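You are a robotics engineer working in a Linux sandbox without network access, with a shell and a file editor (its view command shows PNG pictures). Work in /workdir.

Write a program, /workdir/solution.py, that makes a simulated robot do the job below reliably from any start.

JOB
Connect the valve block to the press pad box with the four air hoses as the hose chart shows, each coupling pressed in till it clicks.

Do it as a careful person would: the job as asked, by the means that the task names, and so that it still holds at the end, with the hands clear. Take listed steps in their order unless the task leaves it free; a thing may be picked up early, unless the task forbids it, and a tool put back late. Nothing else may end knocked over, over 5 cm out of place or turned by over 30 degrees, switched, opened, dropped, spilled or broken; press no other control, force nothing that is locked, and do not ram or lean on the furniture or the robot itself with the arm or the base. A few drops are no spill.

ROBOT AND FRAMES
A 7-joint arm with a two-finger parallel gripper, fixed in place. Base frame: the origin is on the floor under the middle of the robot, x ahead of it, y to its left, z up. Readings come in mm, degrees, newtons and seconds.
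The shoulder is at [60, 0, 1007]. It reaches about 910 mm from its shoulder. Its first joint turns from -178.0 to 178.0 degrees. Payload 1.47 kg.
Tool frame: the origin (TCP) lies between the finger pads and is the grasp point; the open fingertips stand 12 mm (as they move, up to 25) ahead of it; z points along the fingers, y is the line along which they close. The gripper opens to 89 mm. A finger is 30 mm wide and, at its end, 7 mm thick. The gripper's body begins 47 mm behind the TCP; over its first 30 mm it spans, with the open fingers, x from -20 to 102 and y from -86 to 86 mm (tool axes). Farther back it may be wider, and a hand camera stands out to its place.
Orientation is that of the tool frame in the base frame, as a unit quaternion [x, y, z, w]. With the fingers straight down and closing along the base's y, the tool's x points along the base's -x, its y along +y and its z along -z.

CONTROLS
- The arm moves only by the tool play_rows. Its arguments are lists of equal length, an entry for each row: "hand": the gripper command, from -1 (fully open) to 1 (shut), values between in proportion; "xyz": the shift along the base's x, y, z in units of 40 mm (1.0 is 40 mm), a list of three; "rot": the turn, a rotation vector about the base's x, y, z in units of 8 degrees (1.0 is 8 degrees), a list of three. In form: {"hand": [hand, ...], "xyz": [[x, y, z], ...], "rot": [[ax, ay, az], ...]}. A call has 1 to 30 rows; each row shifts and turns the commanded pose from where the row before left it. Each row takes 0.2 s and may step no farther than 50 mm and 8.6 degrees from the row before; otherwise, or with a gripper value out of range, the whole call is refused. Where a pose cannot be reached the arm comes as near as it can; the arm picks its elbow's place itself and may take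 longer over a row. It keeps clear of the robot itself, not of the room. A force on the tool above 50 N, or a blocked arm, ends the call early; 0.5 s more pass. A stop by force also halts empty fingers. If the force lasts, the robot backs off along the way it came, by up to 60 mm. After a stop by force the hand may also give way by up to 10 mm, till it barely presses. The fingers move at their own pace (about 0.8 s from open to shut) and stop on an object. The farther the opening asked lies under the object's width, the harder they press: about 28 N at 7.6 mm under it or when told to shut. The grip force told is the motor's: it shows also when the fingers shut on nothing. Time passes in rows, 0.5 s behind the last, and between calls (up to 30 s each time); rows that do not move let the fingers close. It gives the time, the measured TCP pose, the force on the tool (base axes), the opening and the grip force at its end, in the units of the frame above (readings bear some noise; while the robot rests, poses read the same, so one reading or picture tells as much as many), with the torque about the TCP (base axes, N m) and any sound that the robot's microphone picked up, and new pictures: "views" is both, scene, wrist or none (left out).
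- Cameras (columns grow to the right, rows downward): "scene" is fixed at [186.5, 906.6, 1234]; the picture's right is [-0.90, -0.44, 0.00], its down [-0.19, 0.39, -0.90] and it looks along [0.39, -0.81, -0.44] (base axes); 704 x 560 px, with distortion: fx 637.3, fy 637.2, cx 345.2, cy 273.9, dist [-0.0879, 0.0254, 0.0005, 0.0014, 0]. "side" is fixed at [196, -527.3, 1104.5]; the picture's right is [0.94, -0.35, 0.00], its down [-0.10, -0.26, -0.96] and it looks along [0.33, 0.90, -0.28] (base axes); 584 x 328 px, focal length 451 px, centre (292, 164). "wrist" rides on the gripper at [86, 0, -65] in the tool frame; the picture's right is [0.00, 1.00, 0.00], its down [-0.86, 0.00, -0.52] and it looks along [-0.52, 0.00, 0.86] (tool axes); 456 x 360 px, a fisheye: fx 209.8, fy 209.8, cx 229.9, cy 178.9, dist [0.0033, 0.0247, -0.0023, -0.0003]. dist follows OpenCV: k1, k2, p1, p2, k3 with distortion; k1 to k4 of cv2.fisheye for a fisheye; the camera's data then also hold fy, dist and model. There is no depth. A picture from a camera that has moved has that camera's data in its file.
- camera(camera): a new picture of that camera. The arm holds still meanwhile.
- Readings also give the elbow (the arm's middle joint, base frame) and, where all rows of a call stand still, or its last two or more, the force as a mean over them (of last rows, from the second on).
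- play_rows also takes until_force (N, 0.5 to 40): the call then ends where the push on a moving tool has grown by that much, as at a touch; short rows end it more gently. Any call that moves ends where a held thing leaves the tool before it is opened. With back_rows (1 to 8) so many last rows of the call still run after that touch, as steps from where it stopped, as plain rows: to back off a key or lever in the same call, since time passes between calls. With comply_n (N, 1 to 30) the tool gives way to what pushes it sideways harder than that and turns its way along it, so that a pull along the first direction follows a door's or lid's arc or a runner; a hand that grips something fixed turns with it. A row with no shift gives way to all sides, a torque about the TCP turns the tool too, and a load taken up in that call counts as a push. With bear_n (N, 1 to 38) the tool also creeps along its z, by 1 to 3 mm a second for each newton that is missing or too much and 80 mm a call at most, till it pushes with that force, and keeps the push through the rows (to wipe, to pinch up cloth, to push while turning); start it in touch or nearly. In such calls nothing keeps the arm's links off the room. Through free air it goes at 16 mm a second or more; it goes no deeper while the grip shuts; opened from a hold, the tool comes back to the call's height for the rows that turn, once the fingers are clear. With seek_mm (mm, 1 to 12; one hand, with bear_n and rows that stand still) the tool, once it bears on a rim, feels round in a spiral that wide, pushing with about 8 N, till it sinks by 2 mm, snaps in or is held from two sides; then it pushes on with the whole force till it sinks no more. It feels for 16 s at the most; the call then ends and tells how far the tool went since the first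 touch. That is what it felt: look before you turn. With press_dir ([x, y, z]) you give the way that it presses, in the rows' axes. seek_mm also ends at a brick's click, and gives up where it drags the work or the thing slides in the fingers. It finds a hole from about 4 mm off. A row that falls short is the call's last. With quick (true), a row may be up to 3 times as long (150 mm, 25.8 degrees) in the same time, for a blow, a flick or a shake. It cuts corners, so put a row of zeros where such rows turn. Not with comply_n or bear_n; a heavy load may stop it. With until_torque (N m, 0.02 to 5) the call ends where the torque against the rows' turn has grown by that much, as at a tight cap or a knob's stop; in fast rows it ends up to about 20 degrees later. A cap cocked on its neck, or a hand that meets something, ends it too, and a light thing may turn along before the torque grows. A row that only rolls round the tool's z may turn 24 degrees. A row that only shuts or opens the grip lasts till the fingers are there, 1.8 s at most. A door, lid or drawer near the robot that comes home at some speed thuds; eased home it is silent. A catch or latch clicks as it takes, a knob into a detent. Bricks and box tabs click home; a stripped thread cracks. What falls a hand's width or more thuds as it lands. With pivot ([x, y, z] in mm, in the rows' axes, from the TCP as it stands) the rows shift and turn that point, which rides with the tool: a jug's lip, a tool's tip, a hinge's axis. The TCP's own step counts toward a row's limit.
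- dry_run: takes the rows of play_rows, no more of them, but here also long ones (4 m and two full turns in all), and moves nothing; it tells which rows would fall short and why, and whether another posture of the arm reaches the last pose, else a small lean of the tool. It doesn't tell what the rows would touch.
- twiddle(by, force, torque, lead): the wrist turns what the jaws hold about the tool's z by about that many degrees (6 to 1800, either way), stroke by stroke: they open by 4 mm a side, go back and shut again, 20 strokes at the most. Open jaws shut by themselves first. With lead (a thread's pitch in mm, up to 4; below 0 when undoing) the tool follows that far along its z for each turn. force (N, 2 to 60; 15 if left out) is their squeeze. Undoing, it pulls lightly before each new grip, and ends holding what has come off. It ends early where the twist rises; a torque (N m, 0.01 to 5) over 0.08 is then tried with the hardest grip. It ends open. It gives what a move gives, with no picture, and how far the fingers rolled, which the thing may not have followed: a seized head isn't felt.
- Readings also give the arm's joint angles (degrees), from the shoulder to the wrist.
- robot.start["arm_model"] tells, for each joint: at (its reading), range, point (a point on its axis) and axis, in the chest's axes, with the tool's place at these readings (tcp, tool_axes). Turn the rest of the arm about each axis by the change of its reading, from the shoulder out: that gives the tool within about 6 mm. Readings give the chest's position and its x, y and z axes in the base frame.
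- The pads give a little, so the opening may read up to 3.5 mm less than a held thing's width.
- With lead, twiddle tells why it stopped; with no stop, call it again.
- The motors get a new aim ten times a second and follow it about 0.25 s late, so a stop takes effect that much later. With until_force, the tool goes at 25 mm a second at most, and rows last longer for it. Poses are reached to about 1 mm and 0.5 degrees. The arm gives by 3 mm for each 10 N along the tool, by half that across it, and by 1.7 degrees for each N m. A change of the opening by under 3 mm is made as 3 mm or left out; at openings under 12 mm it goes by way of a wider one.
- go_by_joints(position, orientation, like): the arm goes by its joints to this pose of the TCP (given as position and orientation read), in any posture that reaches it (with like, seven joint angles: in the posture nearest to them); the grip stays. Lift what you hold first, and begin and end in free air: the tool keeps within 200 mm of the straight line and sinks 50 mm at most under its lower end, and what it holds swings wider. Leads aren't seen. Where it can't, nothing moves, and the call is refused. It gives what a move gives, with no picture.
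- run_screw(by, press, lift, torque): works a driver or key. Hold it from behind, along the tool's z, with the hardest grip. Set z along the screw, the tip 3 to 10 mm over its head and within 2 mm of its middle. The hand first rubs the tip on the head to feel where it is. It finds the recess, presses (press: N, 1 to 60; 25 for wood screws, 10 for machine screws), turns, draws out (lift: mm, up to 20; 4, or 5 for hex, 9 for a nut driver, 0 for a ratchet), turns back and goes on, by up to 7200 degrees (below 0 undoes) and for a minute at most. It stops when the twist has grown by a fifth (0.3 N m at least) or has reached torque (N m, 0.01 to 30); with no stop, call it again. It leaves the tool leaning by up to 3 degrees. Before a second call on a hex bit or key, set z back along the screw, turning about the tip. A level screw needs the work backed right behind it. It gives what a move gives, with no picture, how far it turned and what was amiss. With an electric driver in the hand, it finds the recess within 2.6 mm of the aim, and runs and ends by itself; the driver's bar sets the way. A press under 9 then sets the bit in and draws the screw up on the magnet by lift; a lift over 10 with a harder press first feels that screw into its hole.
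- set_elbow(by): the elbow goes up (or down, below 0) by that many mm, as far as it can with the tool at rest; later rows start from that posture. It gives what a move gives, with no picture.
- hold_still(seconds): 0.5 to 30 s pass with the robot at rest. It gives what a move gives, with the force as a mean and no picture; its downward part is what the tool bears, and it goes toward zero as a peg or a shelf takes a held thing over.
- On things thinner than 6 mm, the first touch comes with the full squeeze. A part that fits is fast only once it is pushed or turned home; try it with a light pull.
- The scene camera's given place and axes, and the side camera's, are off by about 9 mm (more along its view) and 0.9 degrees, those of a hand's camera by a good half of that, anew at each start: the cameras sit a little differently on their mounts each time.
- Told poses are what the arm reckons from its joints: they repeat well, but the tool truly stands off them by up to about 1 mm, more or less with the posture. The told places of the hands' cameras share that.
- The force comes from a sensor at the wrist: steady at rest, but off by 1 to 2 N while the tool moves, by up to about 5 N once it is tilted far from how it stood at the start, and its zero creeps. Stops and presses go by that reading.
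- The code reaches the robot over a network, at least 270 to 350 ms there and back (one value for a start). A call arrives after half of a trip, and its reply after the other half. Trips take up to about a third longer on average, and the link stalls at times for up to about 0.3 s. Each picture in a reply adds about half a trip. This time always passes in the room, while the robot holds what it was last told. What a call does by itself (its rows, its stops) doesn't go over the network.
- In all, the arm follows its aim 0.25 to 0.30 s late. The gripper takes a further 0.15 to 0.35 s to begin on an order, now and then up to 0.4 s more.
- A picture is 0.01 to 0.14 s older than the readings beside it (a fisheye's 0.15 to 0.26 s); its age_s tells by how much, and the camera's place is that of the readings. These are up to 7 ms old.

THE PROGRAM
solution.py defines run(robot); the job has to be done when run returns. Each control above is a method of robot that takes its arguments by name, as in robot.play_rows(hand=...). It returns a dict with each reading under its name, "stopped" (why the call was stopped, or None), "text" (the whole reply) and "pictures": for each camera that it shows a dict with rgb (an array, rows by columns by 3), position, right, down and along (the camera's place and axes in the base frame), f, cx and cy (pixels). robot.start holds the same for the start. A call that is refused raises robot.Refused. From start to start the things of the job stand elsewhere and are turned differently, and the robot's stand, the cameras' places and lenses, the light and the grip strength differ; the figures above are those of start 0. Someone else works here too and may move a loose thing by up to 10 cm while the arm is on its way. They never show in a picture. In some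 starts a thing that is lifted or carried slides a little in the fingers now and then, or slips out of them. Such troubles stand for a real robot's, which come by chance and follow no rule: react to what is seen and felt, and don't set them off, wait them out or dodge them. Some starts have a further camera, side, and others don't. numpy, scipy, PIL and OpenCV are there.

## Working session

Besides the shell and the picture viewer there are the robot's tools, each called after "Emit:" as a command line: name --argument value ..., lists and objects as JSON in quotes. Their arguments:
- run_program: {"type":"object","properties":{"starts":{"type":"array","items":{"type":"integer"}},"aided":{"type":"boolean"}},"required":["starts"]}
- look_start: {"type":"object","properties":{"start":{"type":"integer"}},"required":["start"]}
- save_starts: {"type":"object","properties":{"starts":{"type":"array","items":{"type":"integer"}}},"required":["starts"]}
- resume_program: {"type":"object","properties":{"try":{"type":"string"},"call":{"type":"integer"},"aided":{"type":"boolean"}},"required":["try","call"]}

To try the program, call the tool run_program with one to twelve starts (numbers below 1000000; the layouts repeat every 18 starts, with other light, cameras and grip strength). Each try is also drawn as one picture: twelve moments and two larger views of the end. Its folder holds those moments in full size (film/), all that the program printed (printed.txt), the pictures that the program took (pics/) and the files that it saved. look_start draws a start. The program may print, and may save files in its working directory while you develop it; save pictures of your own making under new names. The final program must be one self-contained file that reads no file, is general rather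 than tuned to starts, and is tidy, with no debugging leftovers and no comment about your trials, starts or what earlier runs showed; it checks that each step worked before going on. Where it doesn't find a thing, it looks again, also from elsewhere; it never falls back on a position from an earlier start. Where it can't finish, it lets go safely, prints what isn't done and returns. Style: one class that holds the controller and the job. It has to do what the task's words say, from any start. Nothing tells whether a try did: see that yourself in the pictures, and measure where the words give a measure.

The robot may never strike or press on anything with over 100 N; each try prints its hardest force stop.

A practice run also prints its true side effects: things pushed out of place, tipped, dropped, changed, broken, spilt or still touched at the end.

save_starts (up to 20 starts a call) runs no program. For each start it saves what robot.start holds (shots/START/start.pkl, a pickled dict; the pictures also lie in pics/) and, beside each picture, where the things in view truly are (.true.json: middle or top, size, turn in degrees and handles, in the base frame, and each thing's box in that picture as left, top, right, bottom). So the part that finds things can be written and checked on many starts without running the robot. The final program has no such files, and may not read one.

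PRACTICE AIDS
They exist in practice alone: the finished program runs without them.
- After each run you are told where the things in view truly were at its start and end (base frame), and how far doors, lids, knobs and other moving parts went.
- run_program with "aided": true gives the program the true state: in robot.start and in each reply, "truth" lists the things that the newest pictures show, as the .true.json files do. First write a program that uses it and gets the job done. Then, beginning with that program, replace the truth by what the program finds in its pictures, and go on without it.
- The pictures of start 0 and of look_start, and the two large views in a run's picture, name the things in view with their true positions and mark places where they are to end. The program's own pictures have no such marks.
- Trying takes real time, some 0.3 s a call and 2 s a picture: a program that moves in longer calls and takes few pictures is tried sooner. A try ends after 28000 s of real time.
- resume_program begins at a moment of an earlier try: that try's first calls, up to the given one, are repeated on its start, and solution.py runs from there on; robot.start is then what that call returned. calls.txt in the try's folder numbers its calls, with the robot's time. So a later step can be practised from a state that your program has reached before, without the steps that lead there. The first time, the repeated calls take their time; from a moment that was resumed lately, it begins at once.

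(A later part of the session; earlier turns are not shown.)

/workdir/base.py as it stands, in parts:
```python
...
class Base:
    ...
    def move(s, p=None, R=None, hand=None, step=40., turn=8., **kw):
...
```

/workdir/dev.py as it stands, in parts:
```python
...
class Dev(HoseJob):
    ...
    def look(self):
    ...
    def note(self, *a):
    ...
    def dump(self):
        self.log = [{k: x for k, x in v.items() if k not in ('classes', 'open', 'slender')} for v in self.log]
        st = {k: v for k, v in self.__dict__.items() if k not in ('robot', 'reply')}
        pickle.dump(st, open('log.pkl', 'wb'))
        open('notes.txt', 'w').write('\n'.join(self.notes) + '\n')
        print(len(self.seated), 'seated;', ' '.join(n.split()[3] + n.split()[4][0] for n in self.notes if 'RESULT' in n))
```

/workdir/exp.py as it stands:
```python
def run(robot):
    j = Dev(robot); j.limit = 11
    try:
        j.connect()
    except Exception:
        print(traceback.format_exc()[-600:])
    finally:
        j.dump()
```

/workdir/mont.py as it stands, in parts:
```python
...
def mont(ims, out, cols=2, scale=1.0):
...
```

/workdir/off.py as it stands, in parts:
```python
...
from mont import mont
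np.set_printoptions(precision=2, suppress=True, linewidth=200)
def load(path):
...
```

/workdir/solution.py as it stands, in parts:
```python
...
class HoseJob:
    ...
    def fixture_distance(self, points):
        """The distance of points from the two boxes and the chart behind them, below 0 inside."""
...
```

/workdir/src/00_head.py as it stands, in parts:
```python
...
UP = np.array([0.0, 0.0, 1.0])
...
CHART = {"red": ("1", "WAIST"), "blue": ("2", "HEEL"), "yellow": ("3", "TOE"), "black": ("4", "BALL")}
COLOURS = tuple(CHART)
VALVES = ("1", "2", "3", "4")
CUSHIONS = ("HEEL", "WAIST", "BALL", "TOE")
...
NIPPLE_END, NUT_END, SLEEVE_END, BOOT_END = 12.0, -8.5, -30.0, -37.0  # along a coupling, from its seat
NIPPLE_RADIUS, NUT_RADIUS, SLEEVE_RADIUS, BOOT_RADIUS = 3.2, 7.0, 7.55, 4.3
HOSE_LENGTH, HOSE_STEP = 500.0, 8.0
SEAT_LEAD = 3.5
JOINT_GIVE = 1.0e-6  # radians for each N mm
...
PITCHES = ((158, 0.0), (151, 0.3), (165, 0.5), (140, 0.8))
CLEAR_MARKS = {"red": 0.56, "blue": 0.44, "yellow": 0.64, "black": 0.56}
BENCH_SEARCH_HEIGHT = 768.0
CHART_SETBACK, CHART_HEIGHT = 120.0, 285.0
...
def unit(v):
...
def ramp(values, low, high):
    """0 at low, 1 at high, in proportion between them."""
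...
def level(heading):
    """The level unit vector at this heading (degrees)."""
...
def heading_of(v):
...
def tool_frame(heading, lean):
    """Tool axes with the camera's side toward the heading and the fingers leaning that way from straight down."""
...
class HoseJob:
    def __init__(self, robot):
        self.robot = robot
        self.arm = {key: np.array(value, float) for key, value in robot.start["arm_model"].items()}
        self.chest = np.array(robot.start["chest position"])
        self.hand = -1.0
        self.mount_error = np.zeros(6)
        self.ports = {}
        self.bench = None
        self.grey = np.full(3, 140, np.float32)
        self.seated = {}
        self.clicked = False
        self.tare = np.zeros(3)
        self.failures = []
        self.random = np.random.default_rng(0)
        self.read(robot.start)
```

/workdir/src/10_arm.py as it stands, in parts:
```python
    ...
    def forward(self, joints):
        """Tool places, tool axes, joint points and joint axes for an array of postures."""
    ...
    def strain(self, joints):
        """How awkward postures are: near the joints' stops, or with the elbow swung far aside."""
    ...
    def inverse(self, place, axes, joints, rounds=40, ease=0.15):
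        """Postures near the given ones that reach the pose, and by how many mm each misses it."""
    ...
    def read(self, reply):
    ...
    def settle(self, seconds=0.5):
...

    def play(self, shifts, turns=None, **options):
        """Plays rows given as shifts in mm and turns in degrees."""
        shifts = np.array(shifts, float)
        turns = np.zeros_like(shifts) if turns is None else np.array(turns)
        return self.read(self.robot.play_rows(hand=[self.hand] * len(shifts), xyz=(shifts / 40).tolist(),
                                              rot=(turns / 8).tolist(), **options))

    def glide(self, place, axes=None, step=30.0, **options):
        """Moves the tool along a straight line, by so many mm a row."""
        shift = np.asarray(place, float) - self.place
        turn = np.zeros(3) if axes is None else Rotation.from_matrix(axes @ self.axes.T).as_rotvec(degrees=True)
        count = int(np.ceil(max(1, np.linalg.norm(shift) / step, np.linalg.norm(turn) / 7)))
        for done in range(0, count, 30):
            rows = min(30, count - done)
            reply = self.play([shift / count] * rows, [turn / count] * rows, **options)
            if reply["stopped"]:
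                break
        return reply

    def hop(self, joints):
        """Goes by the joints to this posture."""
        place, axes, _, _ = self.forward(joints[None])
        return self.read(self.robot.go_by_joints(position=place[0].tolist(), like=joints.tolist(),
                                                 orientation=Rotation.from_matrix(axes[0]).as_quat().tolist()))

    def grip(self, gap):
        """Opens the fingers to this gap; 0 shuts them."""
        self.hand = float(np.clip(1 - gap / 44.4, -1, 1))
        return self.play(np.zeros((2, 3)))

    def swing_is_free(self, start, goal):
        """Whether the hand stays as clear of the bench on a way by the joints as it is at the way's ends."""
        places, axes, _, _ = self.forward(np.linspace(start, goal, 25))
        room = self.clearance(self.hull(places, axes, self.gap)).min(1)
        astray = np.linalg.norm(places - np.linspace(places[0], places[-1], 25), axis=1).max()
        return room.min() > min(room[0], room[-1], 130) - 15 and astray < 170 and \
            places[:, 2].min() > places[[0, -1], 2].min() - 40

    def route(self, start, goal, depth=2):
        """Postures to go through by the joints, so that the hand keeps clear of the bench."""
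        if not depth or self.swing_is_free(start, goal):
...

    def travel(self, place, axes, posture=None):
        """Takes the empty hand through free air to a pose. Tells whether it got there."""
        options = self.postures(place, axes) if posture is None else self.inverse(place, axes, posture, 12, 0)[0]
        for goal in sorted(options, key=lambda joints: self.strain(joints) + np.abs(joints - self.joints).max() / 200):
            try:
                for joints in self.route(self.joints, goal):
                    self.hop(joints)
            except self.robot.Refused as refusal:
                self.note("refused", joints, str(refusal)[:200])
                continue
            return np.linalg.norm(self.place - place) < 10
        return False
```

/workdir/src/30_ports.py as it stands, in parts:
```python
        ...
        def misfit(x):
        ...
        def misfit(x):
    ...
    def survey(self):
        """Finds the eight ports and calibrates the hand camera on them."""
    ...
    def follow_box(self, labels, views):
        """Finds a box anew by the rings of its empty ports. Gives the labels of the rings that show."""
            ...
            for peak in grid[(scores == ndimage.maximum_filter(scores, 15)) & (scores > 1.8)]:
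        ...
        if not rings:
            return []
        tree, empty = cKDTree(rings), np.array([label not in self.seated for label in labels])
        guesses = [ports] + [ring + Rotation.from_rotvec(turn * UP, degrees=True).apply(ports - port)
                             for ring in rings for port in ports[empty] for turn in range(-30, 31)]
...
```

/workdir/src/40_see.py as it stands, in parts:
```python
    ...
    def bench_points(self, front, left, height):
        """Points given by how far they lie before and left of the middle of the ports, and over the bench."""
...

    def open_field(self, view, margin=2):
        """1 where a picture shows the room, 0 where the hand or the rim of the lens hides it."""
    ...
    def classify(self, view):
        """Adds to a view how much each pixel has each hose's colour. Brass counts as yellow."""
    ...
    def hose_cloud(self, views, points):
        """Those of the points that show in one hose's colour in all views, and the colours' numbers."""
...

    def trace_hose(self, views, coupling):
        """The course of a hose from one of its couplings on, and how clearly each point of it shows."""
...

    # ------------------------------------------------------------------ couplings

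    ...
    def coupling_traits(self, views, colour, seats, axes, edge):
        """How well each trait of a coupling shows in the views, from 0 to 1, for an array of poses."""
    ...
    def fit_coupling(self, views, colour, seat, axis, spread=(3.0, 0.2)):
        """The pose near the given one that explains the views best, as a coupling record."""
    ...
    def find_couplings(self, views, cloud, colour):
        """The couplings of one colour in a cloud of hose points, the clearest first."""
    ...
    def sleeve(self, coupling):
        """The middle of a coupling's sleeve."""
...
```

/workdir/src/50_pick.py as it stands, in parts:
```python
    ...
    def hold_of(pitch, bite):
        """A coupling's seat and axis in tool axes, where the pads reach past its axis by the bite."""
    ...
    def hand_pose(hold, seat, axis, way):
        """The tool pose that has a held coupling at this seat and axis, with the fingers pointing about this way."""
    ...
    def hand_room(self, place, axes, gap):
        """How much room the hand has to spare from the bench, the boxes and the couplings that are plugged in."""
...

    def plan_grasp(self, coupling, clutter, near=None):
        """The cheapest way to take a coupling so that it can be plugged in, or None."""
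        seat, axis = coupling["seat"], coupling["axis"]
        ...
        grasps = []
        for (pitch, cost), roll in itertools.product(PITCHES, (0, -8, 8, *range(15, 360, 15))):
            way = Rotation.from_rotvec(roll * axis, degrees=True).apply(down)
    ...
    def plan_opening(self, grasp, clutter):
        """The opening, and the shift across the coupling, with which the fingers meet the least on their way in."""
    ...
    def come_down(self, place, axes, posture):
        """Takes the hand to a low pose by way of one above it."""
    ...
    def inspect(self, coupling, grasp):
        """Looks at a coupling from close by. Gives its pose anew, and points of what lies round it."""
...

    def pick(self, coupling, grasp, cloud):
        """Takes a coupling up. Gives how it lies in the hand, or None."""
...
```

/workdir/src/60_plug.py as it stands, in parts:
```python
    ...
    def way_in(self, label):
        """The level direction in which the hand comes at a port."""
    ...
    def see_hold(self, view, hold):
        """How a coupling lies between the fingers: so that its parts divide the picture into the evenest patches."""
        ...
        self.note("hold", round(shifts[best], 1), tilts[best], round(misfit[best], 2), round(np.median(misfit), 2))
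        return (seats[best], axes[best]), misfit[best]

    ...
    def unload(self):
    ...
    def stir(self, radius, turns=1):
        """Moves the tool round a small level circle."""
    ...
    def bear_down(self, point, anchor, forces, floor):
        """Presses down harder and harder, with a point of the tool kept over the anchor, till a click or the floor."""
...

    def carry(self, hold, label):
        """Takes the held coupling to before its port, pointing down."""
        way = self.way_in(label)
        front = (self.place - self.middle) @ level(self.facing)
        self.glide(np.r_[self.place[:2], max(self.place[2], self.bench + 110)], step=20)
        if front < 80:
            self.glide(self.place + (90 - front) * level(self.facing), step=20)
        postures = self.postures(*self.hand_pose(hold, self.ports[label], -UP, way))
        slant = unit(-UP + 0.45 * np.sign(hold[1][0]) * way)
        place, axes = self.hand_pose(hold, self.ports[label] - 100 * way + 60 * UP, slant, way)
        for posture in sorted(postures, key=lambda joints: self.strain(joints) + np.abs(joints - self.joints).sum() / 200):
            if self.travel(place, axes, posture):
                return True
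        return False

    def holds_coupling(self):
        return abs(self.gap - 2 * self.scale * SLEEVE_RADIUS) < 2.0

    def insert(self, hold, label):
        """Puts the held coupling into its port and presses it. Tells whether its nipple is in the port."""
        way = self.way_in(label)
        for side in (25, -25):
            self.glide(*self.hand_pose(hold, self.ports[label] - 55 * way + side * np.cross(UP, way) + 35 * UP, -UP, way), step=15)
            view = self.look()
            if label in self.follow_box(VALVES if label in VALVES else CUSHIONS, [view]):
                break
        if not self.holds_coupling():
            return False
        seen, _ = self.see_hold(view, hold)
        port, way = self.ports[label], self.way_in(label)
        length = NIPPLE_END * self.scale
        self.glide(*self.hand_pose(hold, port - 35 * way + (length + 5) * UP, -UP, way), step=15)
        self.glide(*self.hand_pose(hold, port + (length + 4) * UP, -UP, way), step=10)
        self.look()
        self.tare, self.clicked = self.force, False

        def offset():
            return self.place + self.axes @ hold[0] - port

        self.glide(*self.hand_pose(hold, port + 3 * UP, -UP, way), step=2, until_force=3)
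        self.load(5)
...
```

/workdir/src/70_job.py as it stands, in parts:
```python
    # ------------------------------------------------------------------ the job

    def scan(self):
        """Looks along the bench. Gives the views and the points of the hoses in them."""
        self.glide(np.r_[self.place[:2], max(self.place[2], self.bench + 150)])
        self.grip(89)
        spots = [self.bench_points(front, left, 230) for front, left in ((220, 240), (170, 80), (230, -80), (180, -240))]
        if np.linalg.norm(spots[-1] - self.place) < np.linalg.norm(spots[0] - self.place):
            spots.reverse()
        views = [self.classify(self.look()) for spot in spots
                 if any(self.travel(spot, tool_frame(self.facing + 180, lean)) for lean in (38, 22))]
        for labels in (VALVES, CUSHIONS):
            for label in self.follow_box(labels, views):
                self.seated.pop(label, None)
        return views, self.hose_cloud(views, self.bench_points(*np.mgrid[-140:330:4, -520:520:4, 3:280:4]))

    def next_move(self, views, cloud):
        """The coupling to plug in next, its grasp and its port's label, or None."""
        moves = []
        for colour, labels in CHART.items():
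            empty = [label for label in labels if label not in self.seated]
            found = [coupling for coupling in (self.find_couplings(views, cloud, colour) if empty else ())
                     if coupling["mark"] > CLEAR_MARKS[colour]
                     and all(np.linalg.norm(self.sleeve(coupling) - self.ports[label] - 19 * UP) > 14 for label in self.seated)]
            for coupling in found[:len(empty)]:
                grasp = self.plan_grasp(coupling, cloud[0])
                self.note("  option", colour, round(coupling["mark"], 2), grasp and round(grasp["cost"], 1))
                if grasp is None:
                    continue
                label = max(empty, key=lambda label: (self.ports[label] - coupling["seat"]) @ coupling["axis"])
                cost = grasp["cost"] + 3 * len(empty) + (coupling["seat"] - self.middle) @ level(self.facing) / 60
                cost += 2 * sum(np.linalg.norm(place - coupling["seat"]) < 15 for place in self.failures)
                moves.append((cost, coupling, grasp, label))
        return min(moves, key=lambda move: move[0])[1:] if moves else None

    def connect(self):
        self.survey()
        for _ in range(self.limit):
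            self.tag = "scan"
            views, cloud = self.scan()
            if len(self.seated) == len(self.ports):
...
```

```bash
cd /workdir && python - <<'E'
import re
def sub(f, a, b):
    s=open(f).read(); assert s.count(a)==1, (f, a[:60], s.count(a)); open(f,'w').write(s.replace(a,b))
def cut(f, a, b, new=''):
    s=open(f).read(); i=s.index(a); k=s.index(b,i) if b else len(s); open(f,'w').write(s[:i]+new+s[k:])
open('ed.py','w').write('''def sub(f, a, b):
    f='/workdir/src/'+f+'.py'; s=open(f).read(); assert s.count(a)==1, (f, a[:60], s.count(a)); open(f,'w').write(s.replace(a,b))
def cut(f, a, b, new=''):
    f='/workdir/src/'+f+'.py'; s=open(f).read(); i=s.index(a); k=s.index(b,i+1) if b else len(s); open(f,'w').write(s[:i]+new+s[k:])
''')
from ed import *
sub('00_head','HOSE_LENGTH, HOSE_STEP = 500.0, 8.0\n','SNAG_FORCE = 4.0\n')
sub('00_head','VALVES = (','HOSE_AT = {label: colour for colour, labels in CHART.items() for label in labels}\nVALVES = (')
sub('00_head','CLEAR_MARKS =','TUG_PITCHES = ((180, 0.0), (0, 0.0), (155, 0.1), (25, 0.1), (130, 0.4), (50, 0.4))\nCLEAR_MARKS =')
sub('00_head','        self.clicked = False\n','        self.pressed_again = set()\n        self.clicked = False\n')
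cut('40_see','    def trace_hose','    # ------------------------------------------------------------------ couplings')

cut('10_arm','    def play(','    def grip(','''    def play(self, shifts, turns=None, **options):
        """Plays rows given as shifts in mm and turns in degrees. Gives why they were stopped, if they were."""
        shifts = np.array(shifts, float) / 40
        turns = np.zeros_like(shifts) if turns is None else np.array(turns) / 8
        for part in np.array_split(np.arange(len(shifts)), (len(shifts) + 29) // 30):
            reply = self.read(self.robot.play_rows(hand=[self.hand] * len(part), xyz=shifts[part].tolist(),
                                                   rot=turns[part].tolist(), **options))
            if reply["stopped"]:
                break
        return reply["stopped"]

    def glide(self, place, axes=None, step=30.0, **options):
        """Moves the tool along a straight line, by so many mm a row. Tells whether nothing stopped it."""
        shift = np.asarray(place, float) - self.place
        turn = np.zeros(3) if axes is None else Rotation.from_matrix(axes @ self.axes.T).as_rotvec(degrees=True)
        count = int(np.ceil(max(1, np.linalg.norm(shift) / step, np.linalg.norm(turn) / 7)))
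        return not self.play([shift / count] * count, [turn / count] * count, **options)

    def ease(self, place, axes=None):
        """Glides slowly, and only as long as nothing holds the hand back."""
        done = self.glide(place, axes, step=15, until_force=SNAG_FORCE)
        if not done: self.note("HELD BACK", place - self.place, self.force, self.reply["stopped"][:70])
        return done

    def raised(self, height):
        """The tool's place, lifted to at least this height over the bench."""
        return np.r_[self.place[:2], max(self.place[2], self.bench + height)]

    def hop(self, joints):
        """Goes by the joints to this posture. Tells whether it did."""
        place, axes, _, _ = self.forward(joints[None])
        try:
            return not self.read(self.robot.go_by_joints(position=place[0].tolist(), like=joints.tolist(),
                                                         orientation=Rotation.from_matrix(axes[0]).as_quat().tolist()))["stopped"]
        except self.robot.Refused:
            self.note("refused", joints)
            return False

    def creep(self, joints):
        """Eases the tool along the way that it would take by the joints. Tells whether it got to the posture."""
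        def rows(count):
            places, axes, _, _ = self.forward(np.linspace(self.joints, joints, count + 1))
            turns = Rotation.from_matrix(axes[1:] @ axes[:-1].transpose(0, 2, 1)).as_rotvec(degrees=True)
            return np.diff(places, axis=0), turns

        longest = np.linalg.norm(rows(50), axis=-1).max(1) / [15, 4]
        stopped = self.play(*rows(int(50 * longest.max()) + 1), until_force=SNAG_FORCE)
        if stopped or np.abs(joints - self.joints).max() > 25: self.note("CREEP", joints - self.joints, self.force, stopped and stopped[:70])
        if stopped and "force" in stopped:
            return False
        return (stopped or np.abs(joints - self.joints).max() > 25) and self.hop(joints) or not stopped

''')
sub('10_arm','        return self.play(np.zeros((2, 3)))','        self.play(np.zeros((2, 3)))')
cut('10_arm','    def travel(',None,'''    def travel(self, place, axes, posture=None, laden=False):
        """Takes the hand through free air to a pose. Tells whether it got there."""
        options = self.postures(place, axes) if posture is None else self.inverse(place, axes, posture, 12, 0)[0]
        if not len(options):
            return False
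        goal = min(options, key=lambda joints: self.strain(joints) + np.abs(joints - self.joints).max() / 200)
        arrived = all(not laden and self.hop(joints) or self.creep(joints) for joints in self.route(self.joints, goal))
        return arrived and np.linalg.norm(self.place - place) < 15

''')

cut('30_ports','        guesses = [ports] + [ring',None,'''        turns = Rotation.from_rotvec(np.outer(np.arange(-30, 30.1, 0.5), UP), degrees=True).as_matrix()
        guesses = np.vstack([ports[None]] + [ring + (ports - port) @ turns for ring in rings for port in ports[empty]])
        moved = np.linalg.norm(guesses - ports, axis=-1).mean(1)
        merits = ramp(tree.query(guesses[:, empty])[0], 6, 1).sum(1) - moved / 160 - (moved > 115)
        for i in np.flatnonzero(~empty):
            traits = self.coupling_traits(views, HOSE_AT[labels[i]], guesses[:, i], np.tile(-UP, (len(guesses), 1)), 1.6)
            merits += ramp(traits.mean(1), 0.25, 0.5)
        best = guesses[merits.argmax()]
        gaps, nearest = tree.query(best)
        seen = (gaps < 4) & empty
        self.note("box", labels[0], len(rings), (gaps < 4).astype(int), round(merits.max(), 1), (best - ports).mean(0))
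        if seen.any():
            best = best + (tree.data[nearest] - best)[seen].mean(0)
            self.ports.update(zip(labels, np.where(seen[:, None], tree.data[nearest], best)))
        return [label for label, gap in zip(labels, gaps) if gap < 4]

''')

# ---- picks
sub('50_pick','def plan_grasp(self, coupling, clutter, near=None):\n        """The cheapest way to take a coupling so that it can be plugged in, or None."""',
    'def plan_grasp(self, coupling, clutter, pitches=PITCHES, near=None):\n        """The cheapest way to take a coupling at one of these pitches, or None."""')
sub('50_pick','itertools.product(PITCHES,','itertools.product(pitches,')
cut('50_pick','    def pick(',None,'''    def close_on(self, grasp, gap, shift=0.0):
        """Takes the fingers to a grasp, with this opening and so far to its side, and shuts them."""
        axes = grasp["axes"]
        place = grasp["place"] + shift * axes[:, 1]
        self.hand = 1 - gap / 44.4
        self.glide(place - 70 * axes[:, 2], axes)
        if not self.ease(place - 28 * axes[:, 2], axes):
            return False
        self.settle()
        self.glide(place, axes, step=4, until_force=6)
        self.settle()
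        self.note("down", (place - self.place) @ axes)
        if (place - self.place) @ axes[:, 2] > 2.5:
            self.play(np.outer([2, -4, 5, -6, 6, -6, 3, 0], axes[:, 1]), bear_n=5)
            self.note("wiggled", (place - self.place) @ axes, self.force)
            self.play([min(-3, (place - self.place) @ axes[:, 2]) * axes[:, 2]])
        self.hand = 1.0
        self.play([-shift / 2 * axes[:, 1]] * 2)
        self.grip(0)
        self.note("gap", self.gap, self.force)
        return True

    def holds_coupling(self):
        return abs(self.gap - 2 * self.scale * SLEEVE_RADIUS) < 2.0

    def pick(self, coupling, grasp, cloud):
        """Takes hold of a coupling. Gives how it lies in the hand, or None."""
        self.grip(36)
        self.tag = "inspect"
        coupling, clutter = self.inspect(coupling, grasp)
        if coupling is None or coupling["mark"] < CLEAR_MARKS[coupling["colour"]]:
            self.note("not there", coupling and coupling["mark"])
            return None
        grasp = self.plan_grasp(coupling, cloud[0], near=self.axes)
        if grasp is None:
            self.note("no grasp")
            return None
        cost, gap, shift = self.plan_opening(grasp, clutter)
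        self.note("pick", coupling["colour"], round(coupling["mark"], 2), self.bench_axes(coupling["seat"]), coupling["axis"], grasp["pitch"], grasp["roll"], grasp["bite"], round(grasp["cost"], 1), round(cost, 1), gap, round(shift, 1))
        if not (self.close_on(grasp, gap, shift) and self.holds_coupling()):
            self.let_go()
            return None
        return (coupling["seat"] - self.place) @ self.axes * [1, 0, 1], unit(coupling["axis"] @ self.axes * [1, 0, 1])

    def let_go(self):
        """Opens the fingers a little and draws them back."""
        self.grip(max(24, self.gap + 5))
        self.ease(self.place - 60 * self.axes[:, 2])

''')
sub('40_see','    def open_field(','''    def bench_axes(self, points):
        """How far points lie before and left of the middle of the ports, and over the bench."""
        return (points - np.r_[self.middle[:2], self.bench]) @ np.array([level(self.facing), level(self.facing - 90), UP]).T

    def open_field(''')

# ---- plugging
sub('60_plug','        return (seats[best], axes[best]), misfit[best]','        return seats[best], axes[best]')
cut('60_plug','    def carry(',None,'''    def carry(self, hold, label):
        """Takes the held coupling to before its port, pointing down. Where the hose snags, it tries a higher way."""
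        way = self.way_in(label)
        postures = self.postures(*self.hand_pose(hold, self.ports[label], -UP, way))
        if not len(postures):
            return False
        posture = min(postures, key=lambda joints: self.strain(joints) + np.abs(joints - self.joints).sum() / 200)
        place, axes = self.hand_pose(hold, self.ports[label] - 100 * way + 60 * UP, unit(-UP - 0.45 * way), way)
        self.ease(self.place + 15 * UP)
        self.ease(self.place - 30 * self.axes[:, 2])
        for extra in (0, 70, 140):
            start = self.place
            self.ease(self.raised(110 + extra))
            self.ease(self.place + max(90 - self.bench_axes(self.place)[0], 0) * level(self.facing))
            if not self.holds_coupling():
                break
            if self.travel(place + extra * UP, axes, posture, laden=True):
                return True
            self.glide(self.place + 25 * unit(start - self.place - UP), step=10)
        return False

    def height_over(self, hold, label):
        return (self.place + self.axes @ hold[0] - self.ports[label])[2]

    def feel_in(self, hold, label):
        """Feels for the port with the nipple. Gives the place to keep the seat over, or None if it did not go in."""
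        port, way, length = self.ports[label], self.way_in(label), NIPPLE_END * self.scale
        for seat in (port - 35 * way + (length + 5) * UP, port + (length + 4) * UP):
            if not any(self.ease(*self.hand_pose(hold, seat + extra * UP, -UP, way)) for extra in (0, 8)):
                return None
        self.look()
        self.tare, self.clicked = self.force, False
        self.glide(*self.hand_pose(hold, port + 3 * UP, -UP, way), step=2, until_force=3)
        self.load(5)
        if self.height_over(hold, label) > length - 5:
            self.stir(1.8)
            self.load(6)
        self.note("  in", self.place + self.axes @ hold[0] - port, self.force - self.tare)
        if self.height_over(hold, label) > length - 2.5:
            self.play(np.zeros((8, 3)), bear_n=8, seek_mm=6, press_dir=[0, 0, -1])
            self.load(6)
            self.note("  seek", self.place + self.axes @ hold[0] - port, self.force - self.tare)
            port = np.r_[(self.place + self.axes @ hold[0])[:2], port[2]]
        if self.clicked or self.height_over(hold, label) < length - 2.5:
            return port
        self.unload()
        self.ease(self.place + 12 * UP)
        return None

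    def insert(self, hold, label):
        """Puts the held coupling into its port and presses it. Tells whether its nipple is in the port."""
        for side in (25, -25, 40):
            port, way = self.ports[label], self.way_in(label)
            self.ease(*self.hand_pose(hold, port - 55 * way + side * np.cross(UP, way) + 35 * UP, -UP, way))
            view = self.look()
            rings = self.follow_box(VALVES if label in VALVES else CUSHIONS, [view])
            if label in rings and np.linalg.norm(self.ports[label] - port) < 5:
                break
        seen = self.see_hold(view, hold)
        slid = np.linalg.norm(seen[0] - hold[0] + NIPPLE_END * (seen[1] - hold[1])) > 2.8 or seen[1] @ hold[1] < 0.996
        for hold in (seen, hold) if slid else (hold, seen):
            anchor = self.feel_in(hold, label) if self.holds_coupling() else None
            if anchor is not None:
                self.bear_down(hold[0], anchor, (10, 14, 18, 21, 24), 1.0)
                self.unload()
                return True
        return False

    def press_home(self, label):
        """Presses a coupling that stands in its port home by its shoulder."""
        corner = np.array([-15.0, 0.0, 24.0])
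        shoulder = self.ports[label] - self.scale * SLEEVE_END * UP
        self.grip(22)
        self.ease(shoulder + 14 * UP - self.axes @ corner)
        self.grip(10.5)
        self.settle()
        self.tare, self.clicked = self.force, False
        self.glide(shoulder - self.axes @ corner, step=2, until_force=3)
        self.bear_down(corner, shoulder, (8, 16, 22, 28, 33, 38, 41, 43), -3.0)
        self.unload()

    def withdraw(self):
        """Lets go at a port and takes the hand out from under the hoses."""
        self.let_go()
        self.look()
        self.ease(self.place + 90 * level(self.facing) + 30 * UP, tool_frame(heading_of(self.axes[:, 1]) + 90, 45))

    def plug(self, coupling, grasp, cloud, label):
        """Takes a coupling up and plugs it into its port. Tells whether it stands in the port."""
        hold = self.pick(coupling, grasp, cloud)
        if hold is None:
            return False
        self.tag, self.held = "held", hold
        if not (self.carry(hold, label) and self.insert(hold, label)):
            self.note("put down", self.gap)
            self.ease(self.place + 25 * UP)
            self.put_down(self.bench_axes(self.place)[1], tool_frame(heading_of(self.axes[:, 1]) + 90, 15))
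            return False
        if not self.clicked:
            self.press_home(label)
        self.seated[label] = self.clicked
        self.pressed_again.discard(label)
        self.withdraw()
        return True

    def press_again(self, label):
        """Goes back to a coupling that may not be home and presses it once more."""
        self.pressed_again.add(label)
        place, axes = self.hand_pose(self.hold_of(PITCHES[0][0], 8), self.ports[label] + 10 * UP, -UP, self.way_in(label))
        self.grip(26)
        for posture in self.postures(place, axes)[:1]:
            if self.come_down(place - 110 * axes[:, 2], axes, posture):
                if self.ease(place, axes):
                    self.press_home(label)
                    self.seated[label] |= self.clicked
                self.withdraw()

    # ------------------------------------------------------------------ laying a hose's end out

    def put_down(self, left, axes):
        """Lays what the fingers hold on the bench, so far to the left before the boxes, with the tool turned so."""
        spot = self.bench_points(130, np.clip(left, -170, 170), 35)
        if self.gap > 3:
            self.travel(np.r_[spot[:2], self.raised(100)[2]], axes, laden=True)
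            self.ease(np.r_[self.place[:2], spot[2]])
        self.let_go()

    def tug_spots(self, colour, couplings, cloud):
        """Stretches of a hose near its free end, each in the form of a coupling that points to that end."""
        points = cloud[0][cloud[1] == COLOURS.index(colour)]
        fixed = next((self.ports[label] for label in CHART[colour] if label in self.seated), self.middle)
        front, left, height = self.bench_axes(points).T
        if couplings:
            remoteness = cKDTree([coupling["seat"] for coupling in couplings]).query(points)[0]
            usable = (remoteness > 60) & (remoteness < 200)
        else:
            remoteness = -np.linalg.norm(points - fixed, axis=1)
            usable = height < 110
        usable &= (front < 235) & (abs(left) < 340) & (np.linalg.norm(points - fixed - 60 * UP, axis=1) > 50)
        spots = [(coupling["seat"] + along * coupling["axis"], coupling["axis"]) for coupling in couplings for along in (-19, -4, -52)]
        for i in np.argsort(remoteness):
            if usable[i] and len(spots) < 10:
                gaps = np.linalg.norm(points - points[i], axis=1)
                near = gaps < 20
                usable &= gaps > 10
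                offsets = points[near] - points[near].mean(0)
                _, spreads, ways = np.linalg.svd(offsets / np.sqrt(near.sum()), full_matrices=False)
                if near.sum() > 11 and spreads[0] > max(8.5, 2 * spreads[1]):
                    spots.append((points[near].mean(0), np.copysign(1, -remoteness[near] @ offsets @ ways[0]) * ways[0]))
                    usable &= gaps > 25
        return [{"colour": colour, "seat": np.r_[point[:2], max(point[2], self.bench + 5)] + 19 * axis, "axis": axis}
                for point, axis in spots]

    def tug(self, spot, grasp):
        """Takes a hose by a stretch near its free end and lays that end out on the open bench."""
        self.grip(30)
        if not self.come_down(grasp["place"] - 90 * grasp["axes"][:, 2], grasp["axes"], grasp["posture"]):
            return False
        gap = next((gap for gap in (32, 27) if self.hand_room(grasp["place"], grasp["axes"], gap) > 0.5), 21)
        if not self.close_on(grasp, gap) or self.gap < 3:
            self.let_go()
            return False
        self.ease(self.place - 30 * self.axes[:, 2] + 15 * UP)
        self.ease(self.raised(170))
        fixed = [self.ports[label] for label in CHART[spot["colour"]] if label in self.seated]
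        left = self.bench_axes((fixed or [self.place])[0])[1]
        way = level(self.facing + np.copysign(75, left))
        self.put_down(left - np.copysign(150 if fixed else 60, left), self.hand_pose(grasp["hold"], self.place, way, -UP)[1])
        return True

''')
open('src/70_job.py','w').write('''    # ------------------------------------------------------------------ the job

    def scan(self, spots, height, leans):
        """Looks at the bench from these spots. Gives the views, the points of the hoses and the free couplings."""
        self.tag = "scan"
        self.glide(self.raised(150))
        self.grip(89)
        spots = self.bench_points(*(spots + self.random.uniform(-20, 20, (len(spots), 2))).T, height)
        if np.linalg.norm(spots[-1] - self.place) < np.linalg.norm(spots[0] - self.place):
            spots = spots[::-1]
        views = [self.classify(self.look()) for spot in spots
                 if any(self.travel(spot, tool_frame(self.facing + 180, lean)) for lean in leans)]
        if len(views) < 2:
            raise RuntimeError("the hand did not get to where it sees the bench")
        rings = self.follow_box(VALVES, views) + self.follow_box(CUSHIONS, views)
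        self.check_seats(views, rings)
        cloud = self.hose_cloud(views, self.bench_points(*np.mgrid[-140:330:4, -520:520:4, 3:280:4]))
        free = {}
        for colour, labels in CHART.items():
            wanted = sum(label not in self.seated for label in labels)
            if wanted:
                free[colour] = [coupling for coupling in self.find_couplings(views, cloud, colour)
                                if coupling["mark"] > CLEAR_MARKS[colour] and not self.is_seated(coupling)][:wanted]
        return cloud, free

    def is_seated(self, coupling):
        upright = coupling["axis"][2] < -0.97 and abs(coupling["seat"][2] - self.middle[2]) < 6
        return any(np.linalg.norm(self.sleeve(coupling) - self.ports[label] - 19 * UP)
                   < (110 if upright and HOSE_AT[label] == coupling["colour"] else 14) for label in self.seated)

    def check_seats(self, views, rings):
        """Forgets the couplings that are out of their ports again, and notes those that may not be home."""
        self.doubtful = []
        for label, clicked in list(self.seated.items()):
            post = self.fit_coupling(views, HOSE_AT[label], self.ports[label] + UP, -UP, (2.0, 0.03))
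            there = post["mark"] > CLEAR_MARKS[HOSE_AT[label]] - 0.08
            proud = there and post["seat"][2] - self.ports[label][2] > 2.3
            if not there or proud: self.note("SEAT", label, clicked, round(post["mark"], 2), post["seat"] - self.ports[label], label in rings)
            if not there and (label in rings or not clicked) or proud and not clicked and label in self.pressed_again:
                del self.seated[label]
            elif (proud or not clicked) and label not in self.pressed_again:
                self.doubtful.append(label)

    def tangled(self, cloud, free):
        """The colours of the hoses with two free ends that touch a hose with one."""
        sleeves = [self.sleeve(coupling) for couplings in free.values() for coupling in couplings]
        bare = (cKDTree(sleeves + list(self.ports.values())).query(cloud[0])[0] > 38) & (self.bench_axes(cloud[0])[:, 0] < 215)
        hoses = {colour: cKDTree(cloud[0][bare & (cloud[1] == COLOURS.index(colour))]) for colour in free}
        begun = [colour for colour in free if any(label in self.seated for label in CHART[colour])]
        return [colour for colour in free if colour not in begun
                and any(hoses[colour].count_neighbors(hoses[other], 11) > 60 for other in begun)]

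    def setbacks(self, coupling):
        """What the earlier failures with a hose, above all those at the same place, add to the cost of a move."""
        return sum(0.7 + 2 * (np.linalg.norm(other["seat"] - coupling["seat"]) < 15)
                   for other in self.failures if other["colour"] == coupling["colour"])

    def plug_moves(self, cloud, free):
        """The ways to plug a coupling in now, each as its cost, the coupling, its grasp and its port's label."""
        moves, tangled = [], self.tangled(cloud, free)
        for colour, couplings in free.items():
            empty = [label for label in CHART[colour] if label not in self.seated]
            for coupling in couplings:
                grasp = self.plan_grasp(coupling, cloud[0])
                self.note("  option", colour, round(coupling["mark"], 2), self.bench_axes(coupling["seat"]).round(), coupling["axis"], grasp and round(grasp["cost"], 1), colour in tangled)
                if grasp is not None:
                    label = max(empty, key=lambda label: (self.ports[label] - coupling["seat"]) @ coupling["axis"])
                    cost = grasp["cost"] + self.bench_axes(coupling["seat"])[0] / 60 + self.setbacks(coupling)
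                    moves.append((cost + (0 if colour in tangled else 5 * len(empty)), coupling, grasp, label))
        return moves

    def tug_moves(self, cloud, free, colour):
        """The ways to lay a hose's free end out, in the same form but without a label."""
        moves, empty = [], sum(label not in self.seated for label in CHART[colour])
        for rank, spot in enumerate(self.tug_spots(colour, free[colour], cloud)):
            grasp = self.plan_grasp(spot, cloud[0], TUG_PITCHES) if len(moves) < 4 else None
            self.note("  spot", colour, self.bench_axes(self.sleeve(spot)).round(), spot["axis"], grasp and round(grasp["cost"], 1))
            if grasp is not None:
                moves.append((grasp["cost"] / 2 + 0.5 * rank + self.setbacks(spot) + 5 * empty + 4, spot, grasp, None))
        return moves

    def advance(self):
        """Looks at how things stand and makes the best next move. Tells whether there was anything left to do."""
        for spots, height, leans in OUTLOOKS:
            cloud, free = self.scan(spots, height, leans)
            if self.doubtful:
                self.press_again(self.doubtful[0])
                return True
            moves = self.plug_moves(cloud, free)
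            stuck = [colour for colour in free if not any(move[1]["colour"] == colour and self.setbacks(move[1]) < 4 for move in moves)]
            if all(free[colour] for colour in stuck):
                break
        moves += [move for colour in stuck for move in self.tug_moves(cloud, free, colour)]
        if moves:
            _, coupling, grasp, label = min(moves, key=lambda move: move[0])
            done = self.plug(coupling, grasp, cloud, label) if label else self.tug(coupling, grasp)
            if not (done and label):
                self.failures.append(coupling)
            self.note("RESULT", coupling["colour"], label or "tug", done)
        return bool(free)

    def connect(self):
        self.survey()
        for _ in range(self.limit):
            if not self.advance():
                break
''')
sub('00_head','BENCH_SEARCH_HEIGHT =','''OUTLOOKS = ((((220, 240), (170, 80), (230, -80), (180, -240)), 230, (38, 22)),
            (((260, 220), (100, 90), (260, -60), (100, -200)), 330, (8, 22)))
BENCH_SEARCH_HEIGHT =''')
sub('00_head','        self.pressed_again = set()\n','        self.doubtful = []\n        self.pressed_again = set()\n')
E
cat > t11.py <<'E'
"""t11.py RUN_START:k : replay the decision of a scan offline"""
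from off import *
ims=[]
for x in sys.argv[1:]:
    r,k=x.split(':'); a,n=r.split('_'); k=int(k)
    j=load(f'runs/{int(a):03d}_start{n}/log.pkl'); V=j.log[k:k+4]
    j.ports=dict(V[0]['ports']); j.seated={l:bool(c) for l,c in V[0]['seated'].items()}; j.failures=[]
    it=iter(V); j.look=lambda:next(it); j.travel=j.glide=j.grip=lambda *a,**k:True
    t=time.time(); cl,free=j.scan(*OUTLOOKS[0]); print(x,'scan',round(time.time()-t,1))
    for c in free: print(c,'truth',[j.bench_axes(np.array(t['centre'])).round() for t in V[1]['truth'] or [] if 'coupl' in t['name'] and c in t['name']])
    M=j.plug_moves(cl,free)
    for c in free:
        if not any(m[1]['colour']==c for m in M): M+=j.tug_moves(cl,free,c)
    print([(round(m[0],1),m[1]['colour'],m[3],m[2]['pitch'],m[2]['roll']) for m in sorted(M,key=lambda m:m[0])], round(time.time()-t,1))
    ims+=[v['rgb'][:300,:,::-1] for v in V]
mont(ims,'v/a.png',4,1)
E
sed -i 's/np.set_printoptions(precision=2, suppress=True, linewidth=200)/np.set_printoptions(precision=2, suppress=True, linewidth=200, legacy="1.25")/' off.py
python t11.py 13_0:76 13_12:90 13_4:78 13_4:36 13_0:16
```

```text
box 1 1 [0 0 0 0] 3.9 [0. 0. 0.]
box HEEL 2 [1 0 0 0] 4.0 [0. 0. 0.]
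13_0:76 scan 3.6
blue truth [array([ -1., 178.,  50.]), array([ 30., 175.,  20.])]
  option blue 0.63 [ 35. 182.  10.] [-0.43  0.44 -0.79] None False
  spot blue [ 27. 173.  25.] [-0.43  0.44 -0.79] 4.5
  spot blue [ 33. 180.  13.] [-0.43  0.44 -0.79] 1.7
  spot blue [ 14. 157.  51.] [-0.43  0.44 -0.79] 1.3
[(10.3, 'blue', None, 50, 315), (10.7, 'blue', None, 25, 315), (11.2, 'blue', None, 50, 300)] 6.7
box HEEL 2 [1 0 0 0] 4.0 [0. 0. 0.]
13_12:90 scan 3.1
blue truth [array([ 267.,  -11., -113.]), array([ -1., 171.,  51.])]
  spot blue [216.  57.  94.] [-0.09 -0.56 -0.83] 0.5
[(9.2, 'blue', None, 155, 0)] 3.4
box 1 2 [1 0 0 0] 2.8 [-15.47 -27.43   0.  ]
box HEEL 2 [1 0 0 0] 4.0 [0. 0. 0.]
SEAT 2 True 0.32 [-0.89  1.03 -1.95] False
13_4:78 scan 4.1
red truth [array([   3., -110.,   51.]), array([-69.,   9.,   8.])]
blue truth [array([143., 182.,   8.]), array([ 22., 142.,  51.])]
  option blue 0.65 [149. 193.   8.] [-0.58  0.82  0.01] 0.9 False
  spot red [ 11.   8. 104.] [-0.41  0.79  0.46] 0.9
  spot red [-40.  10.  40.] [ 0.64 -0.06 -0.76] None
  spot red [-10. -11.  84.] [-0.66  0.36  0.66] 1.5
[(8.4, 'blue', 'HEEL', 158, 0), (9.4, 'red', None, 0, 330), (10.7, 'red', None, 180, 330)] 6.1
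box 1 3 [1 1 1 0] 4.0 [0. 0. 0.]
box HEEL 3 [1 1 0 0] 4.0 [0. 0. 0.]
13_4:36 scan 4.8
red truth [array([39., -9.,  8.]), array([28., 20.,  8.])]
blue truth [array([ 245., -163.,   -0.]), array([ 229., -159.,    8.])]
yellow truth [array([ 234., -131.,    8.]), array([   1., -245.,   50.])]
  option blue 0.58 [ 239. -151.    8.] [-0.8  0.6  0. ] 0.5 False
  option blue 0.57 [ 251. -151.   -2.] [-0.54  0.84 -0.1 ] None False
  option yellow 0.74 [ 244. -136.    8.] [-0.88 -0.48  0.01] 0.5 False
  spot red [ -40. -234.   60.] [ 0.85 -0.52  0.08] 0.7
  spot red [230. -39.   5.] [-0.93 -0.37  0.01] 2.5
  spot red [207. -33.   5.] [-0.97 -0.22  0.04] 3.0
  spot red [180. -29.   5.] [-0.97 -0.25 -0.02] 2.4
  spot red [145. -92.  11.] [-0.99 -0.11 -0.04] None
  spot red [155. -23.   5.] [-0.95 -0.31  0.04] None
  spot red [127. -16.   5.] [-0.96 -0.27 -0.03] None
  spot red [104.  -8.   5.] [-0.88 -0.47 -0.02] None
  spot red [ 80. -52.   9.] [-0.8  -0.57  0.17] None
  spot red [80.  3.  5.] [-0.91 -0.42 -0.01] None
[(9.6, 'yellow', '3', 158, 0), (14.3, 'red', None, 0, 0), (14.5, 'blue', '2', 158, 0), (15.7, 'red', None, 180, 0), (16.5, 'red', None, 155, 0), (16.7, 'red', None, 180, 0)] 8.3
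box 1 4 [1 1 1 1] 4.0 [0. 0. 0.]
box HEEL 3 [1 1 1 0] 4.0 [0. 0. 0.]
13_0:16 scan 6.0
red truth [array([157., -49.,   7.]), array([ 97., -74.,   9.])]
blue truth [array([ 179., -186.,    7.]), array([ 138., -176.,    8.])]
yellow truth [array([ 224., -109.,    7.]), array([   0., -252.,   50.])]
black truth [array([ 81., -82.,   8.]), array([ 62., -84.,   7.])]
  option red 0.84 [164. -59.   8.] [-0.53 -0.85  0.02] 1.0 True
  option red 0.77 [ 97. -87.   8.] [ 0.01 -1.    0.02] 1.1 True
  option blue 0.73 [ 141. -163.    7.] [-0.4   0.92 -0.03] 0.9 False
  option blue 0.72 [ 182. -173.    8.] [-0.36  0.93 -0.01] 0.8 False
  option black 0.75 [ 60. -72.   8.] [ 0.07  1.   -0.01] 3.1 False
  option black 0.67 [ 78. -70.   7.] [ 0.1   0.99 -0.03] 2.0 False
  spot yellow [ 224. -114.    6.] [-0.92 -0.39  0.02] 1.8
  spot yellow [22. -8. 42.] [0.85 0.19 0.49] 1.0
  spot yellow [ 51. -14.  27.] [0.87 0.35 0.35] 0.7
  spot yellow [109. -42.   8.] [0.78 0.62 0.09] 1.3
  spot yellow [ 75. -25.  19.] [0.82 0.5  0.27] None
  spot yellow [135. -58.   7.] [-0.84 -0.54 -0.07] None
  spot yellow [  2. -15.  57.] [-0.62  0.57 -0.54] None
  spot yellow [ -24. -128.   59.] [-0.13  0.99 -0.02] None
[(2.8, 'red', 'WAIST', 158, 0), (3.7, 'red', 'WAIST', 158, 0), (9.9, 'yellow', None, 155, 0), (10.0, 'yellow', None, 25, -8), (10.4, 'yellow', None, 180, 330), (11.2, 'yellow', None, 155, 0), (13.2, 'blue', '2', 158, 0), (13.3, 'black', '4', 158, 0), (13.8, 'blue', '2', 158, 0), (14.1, 'black', '4', 158, -8)] 10.4
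```

```bash
cd /workdir && python - <<'E'
from ed import *
sub('00_head','230, (38, 22))','230, (29, 18))')
sub('00_head','((220, 240), (170, 80), (230, -80), (180, -240))','((230, 240), (175, 80), (235, -80), (180, -240))')
sub('60_plug','            usable = height < 110\n','            usable = (height < 160) & (self.fixture_distance(points) > 15)\n')
E
python - <<'E'
s=open('/workdir/dev.py').read()
s=s[:s.index("        print(len(self.seated)")]+'''        T = {(t['name'], tuple(t['centre'])) for v in self.log[-4:] for t in v['truth'] or [] if 'coupl' in t['name']}
        ok = [l for l, p in self.ports.items() if any(HOSE_AT[l] in n and np.linalg.norm(np.array(c) - p - 12.3 * UP) < 3 for n, c in T)]
        print(sum(self.seated.values()), 'clicked', len(ok), 'true;', ' '.join(n.split()[3] + ('' if n.split()[4][0] == 'T' else '!') for n in self.notes if 'RESULT' in n))
'''
open('/workdir/dev.py','w').write(s)
E
cd /workdir && sed -i 's/j.limit = 11/j.limit = 15/' exp.py && cat > build.sh <<'E'
cd /workdir && cat src/*.py dev.py exp.py > solution.py && python -c "import solution" && python -m pyflakes solution.py 2>/dev/null | head; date
E
sh build.sh
```

```text
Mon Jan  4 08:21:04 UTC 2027
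```

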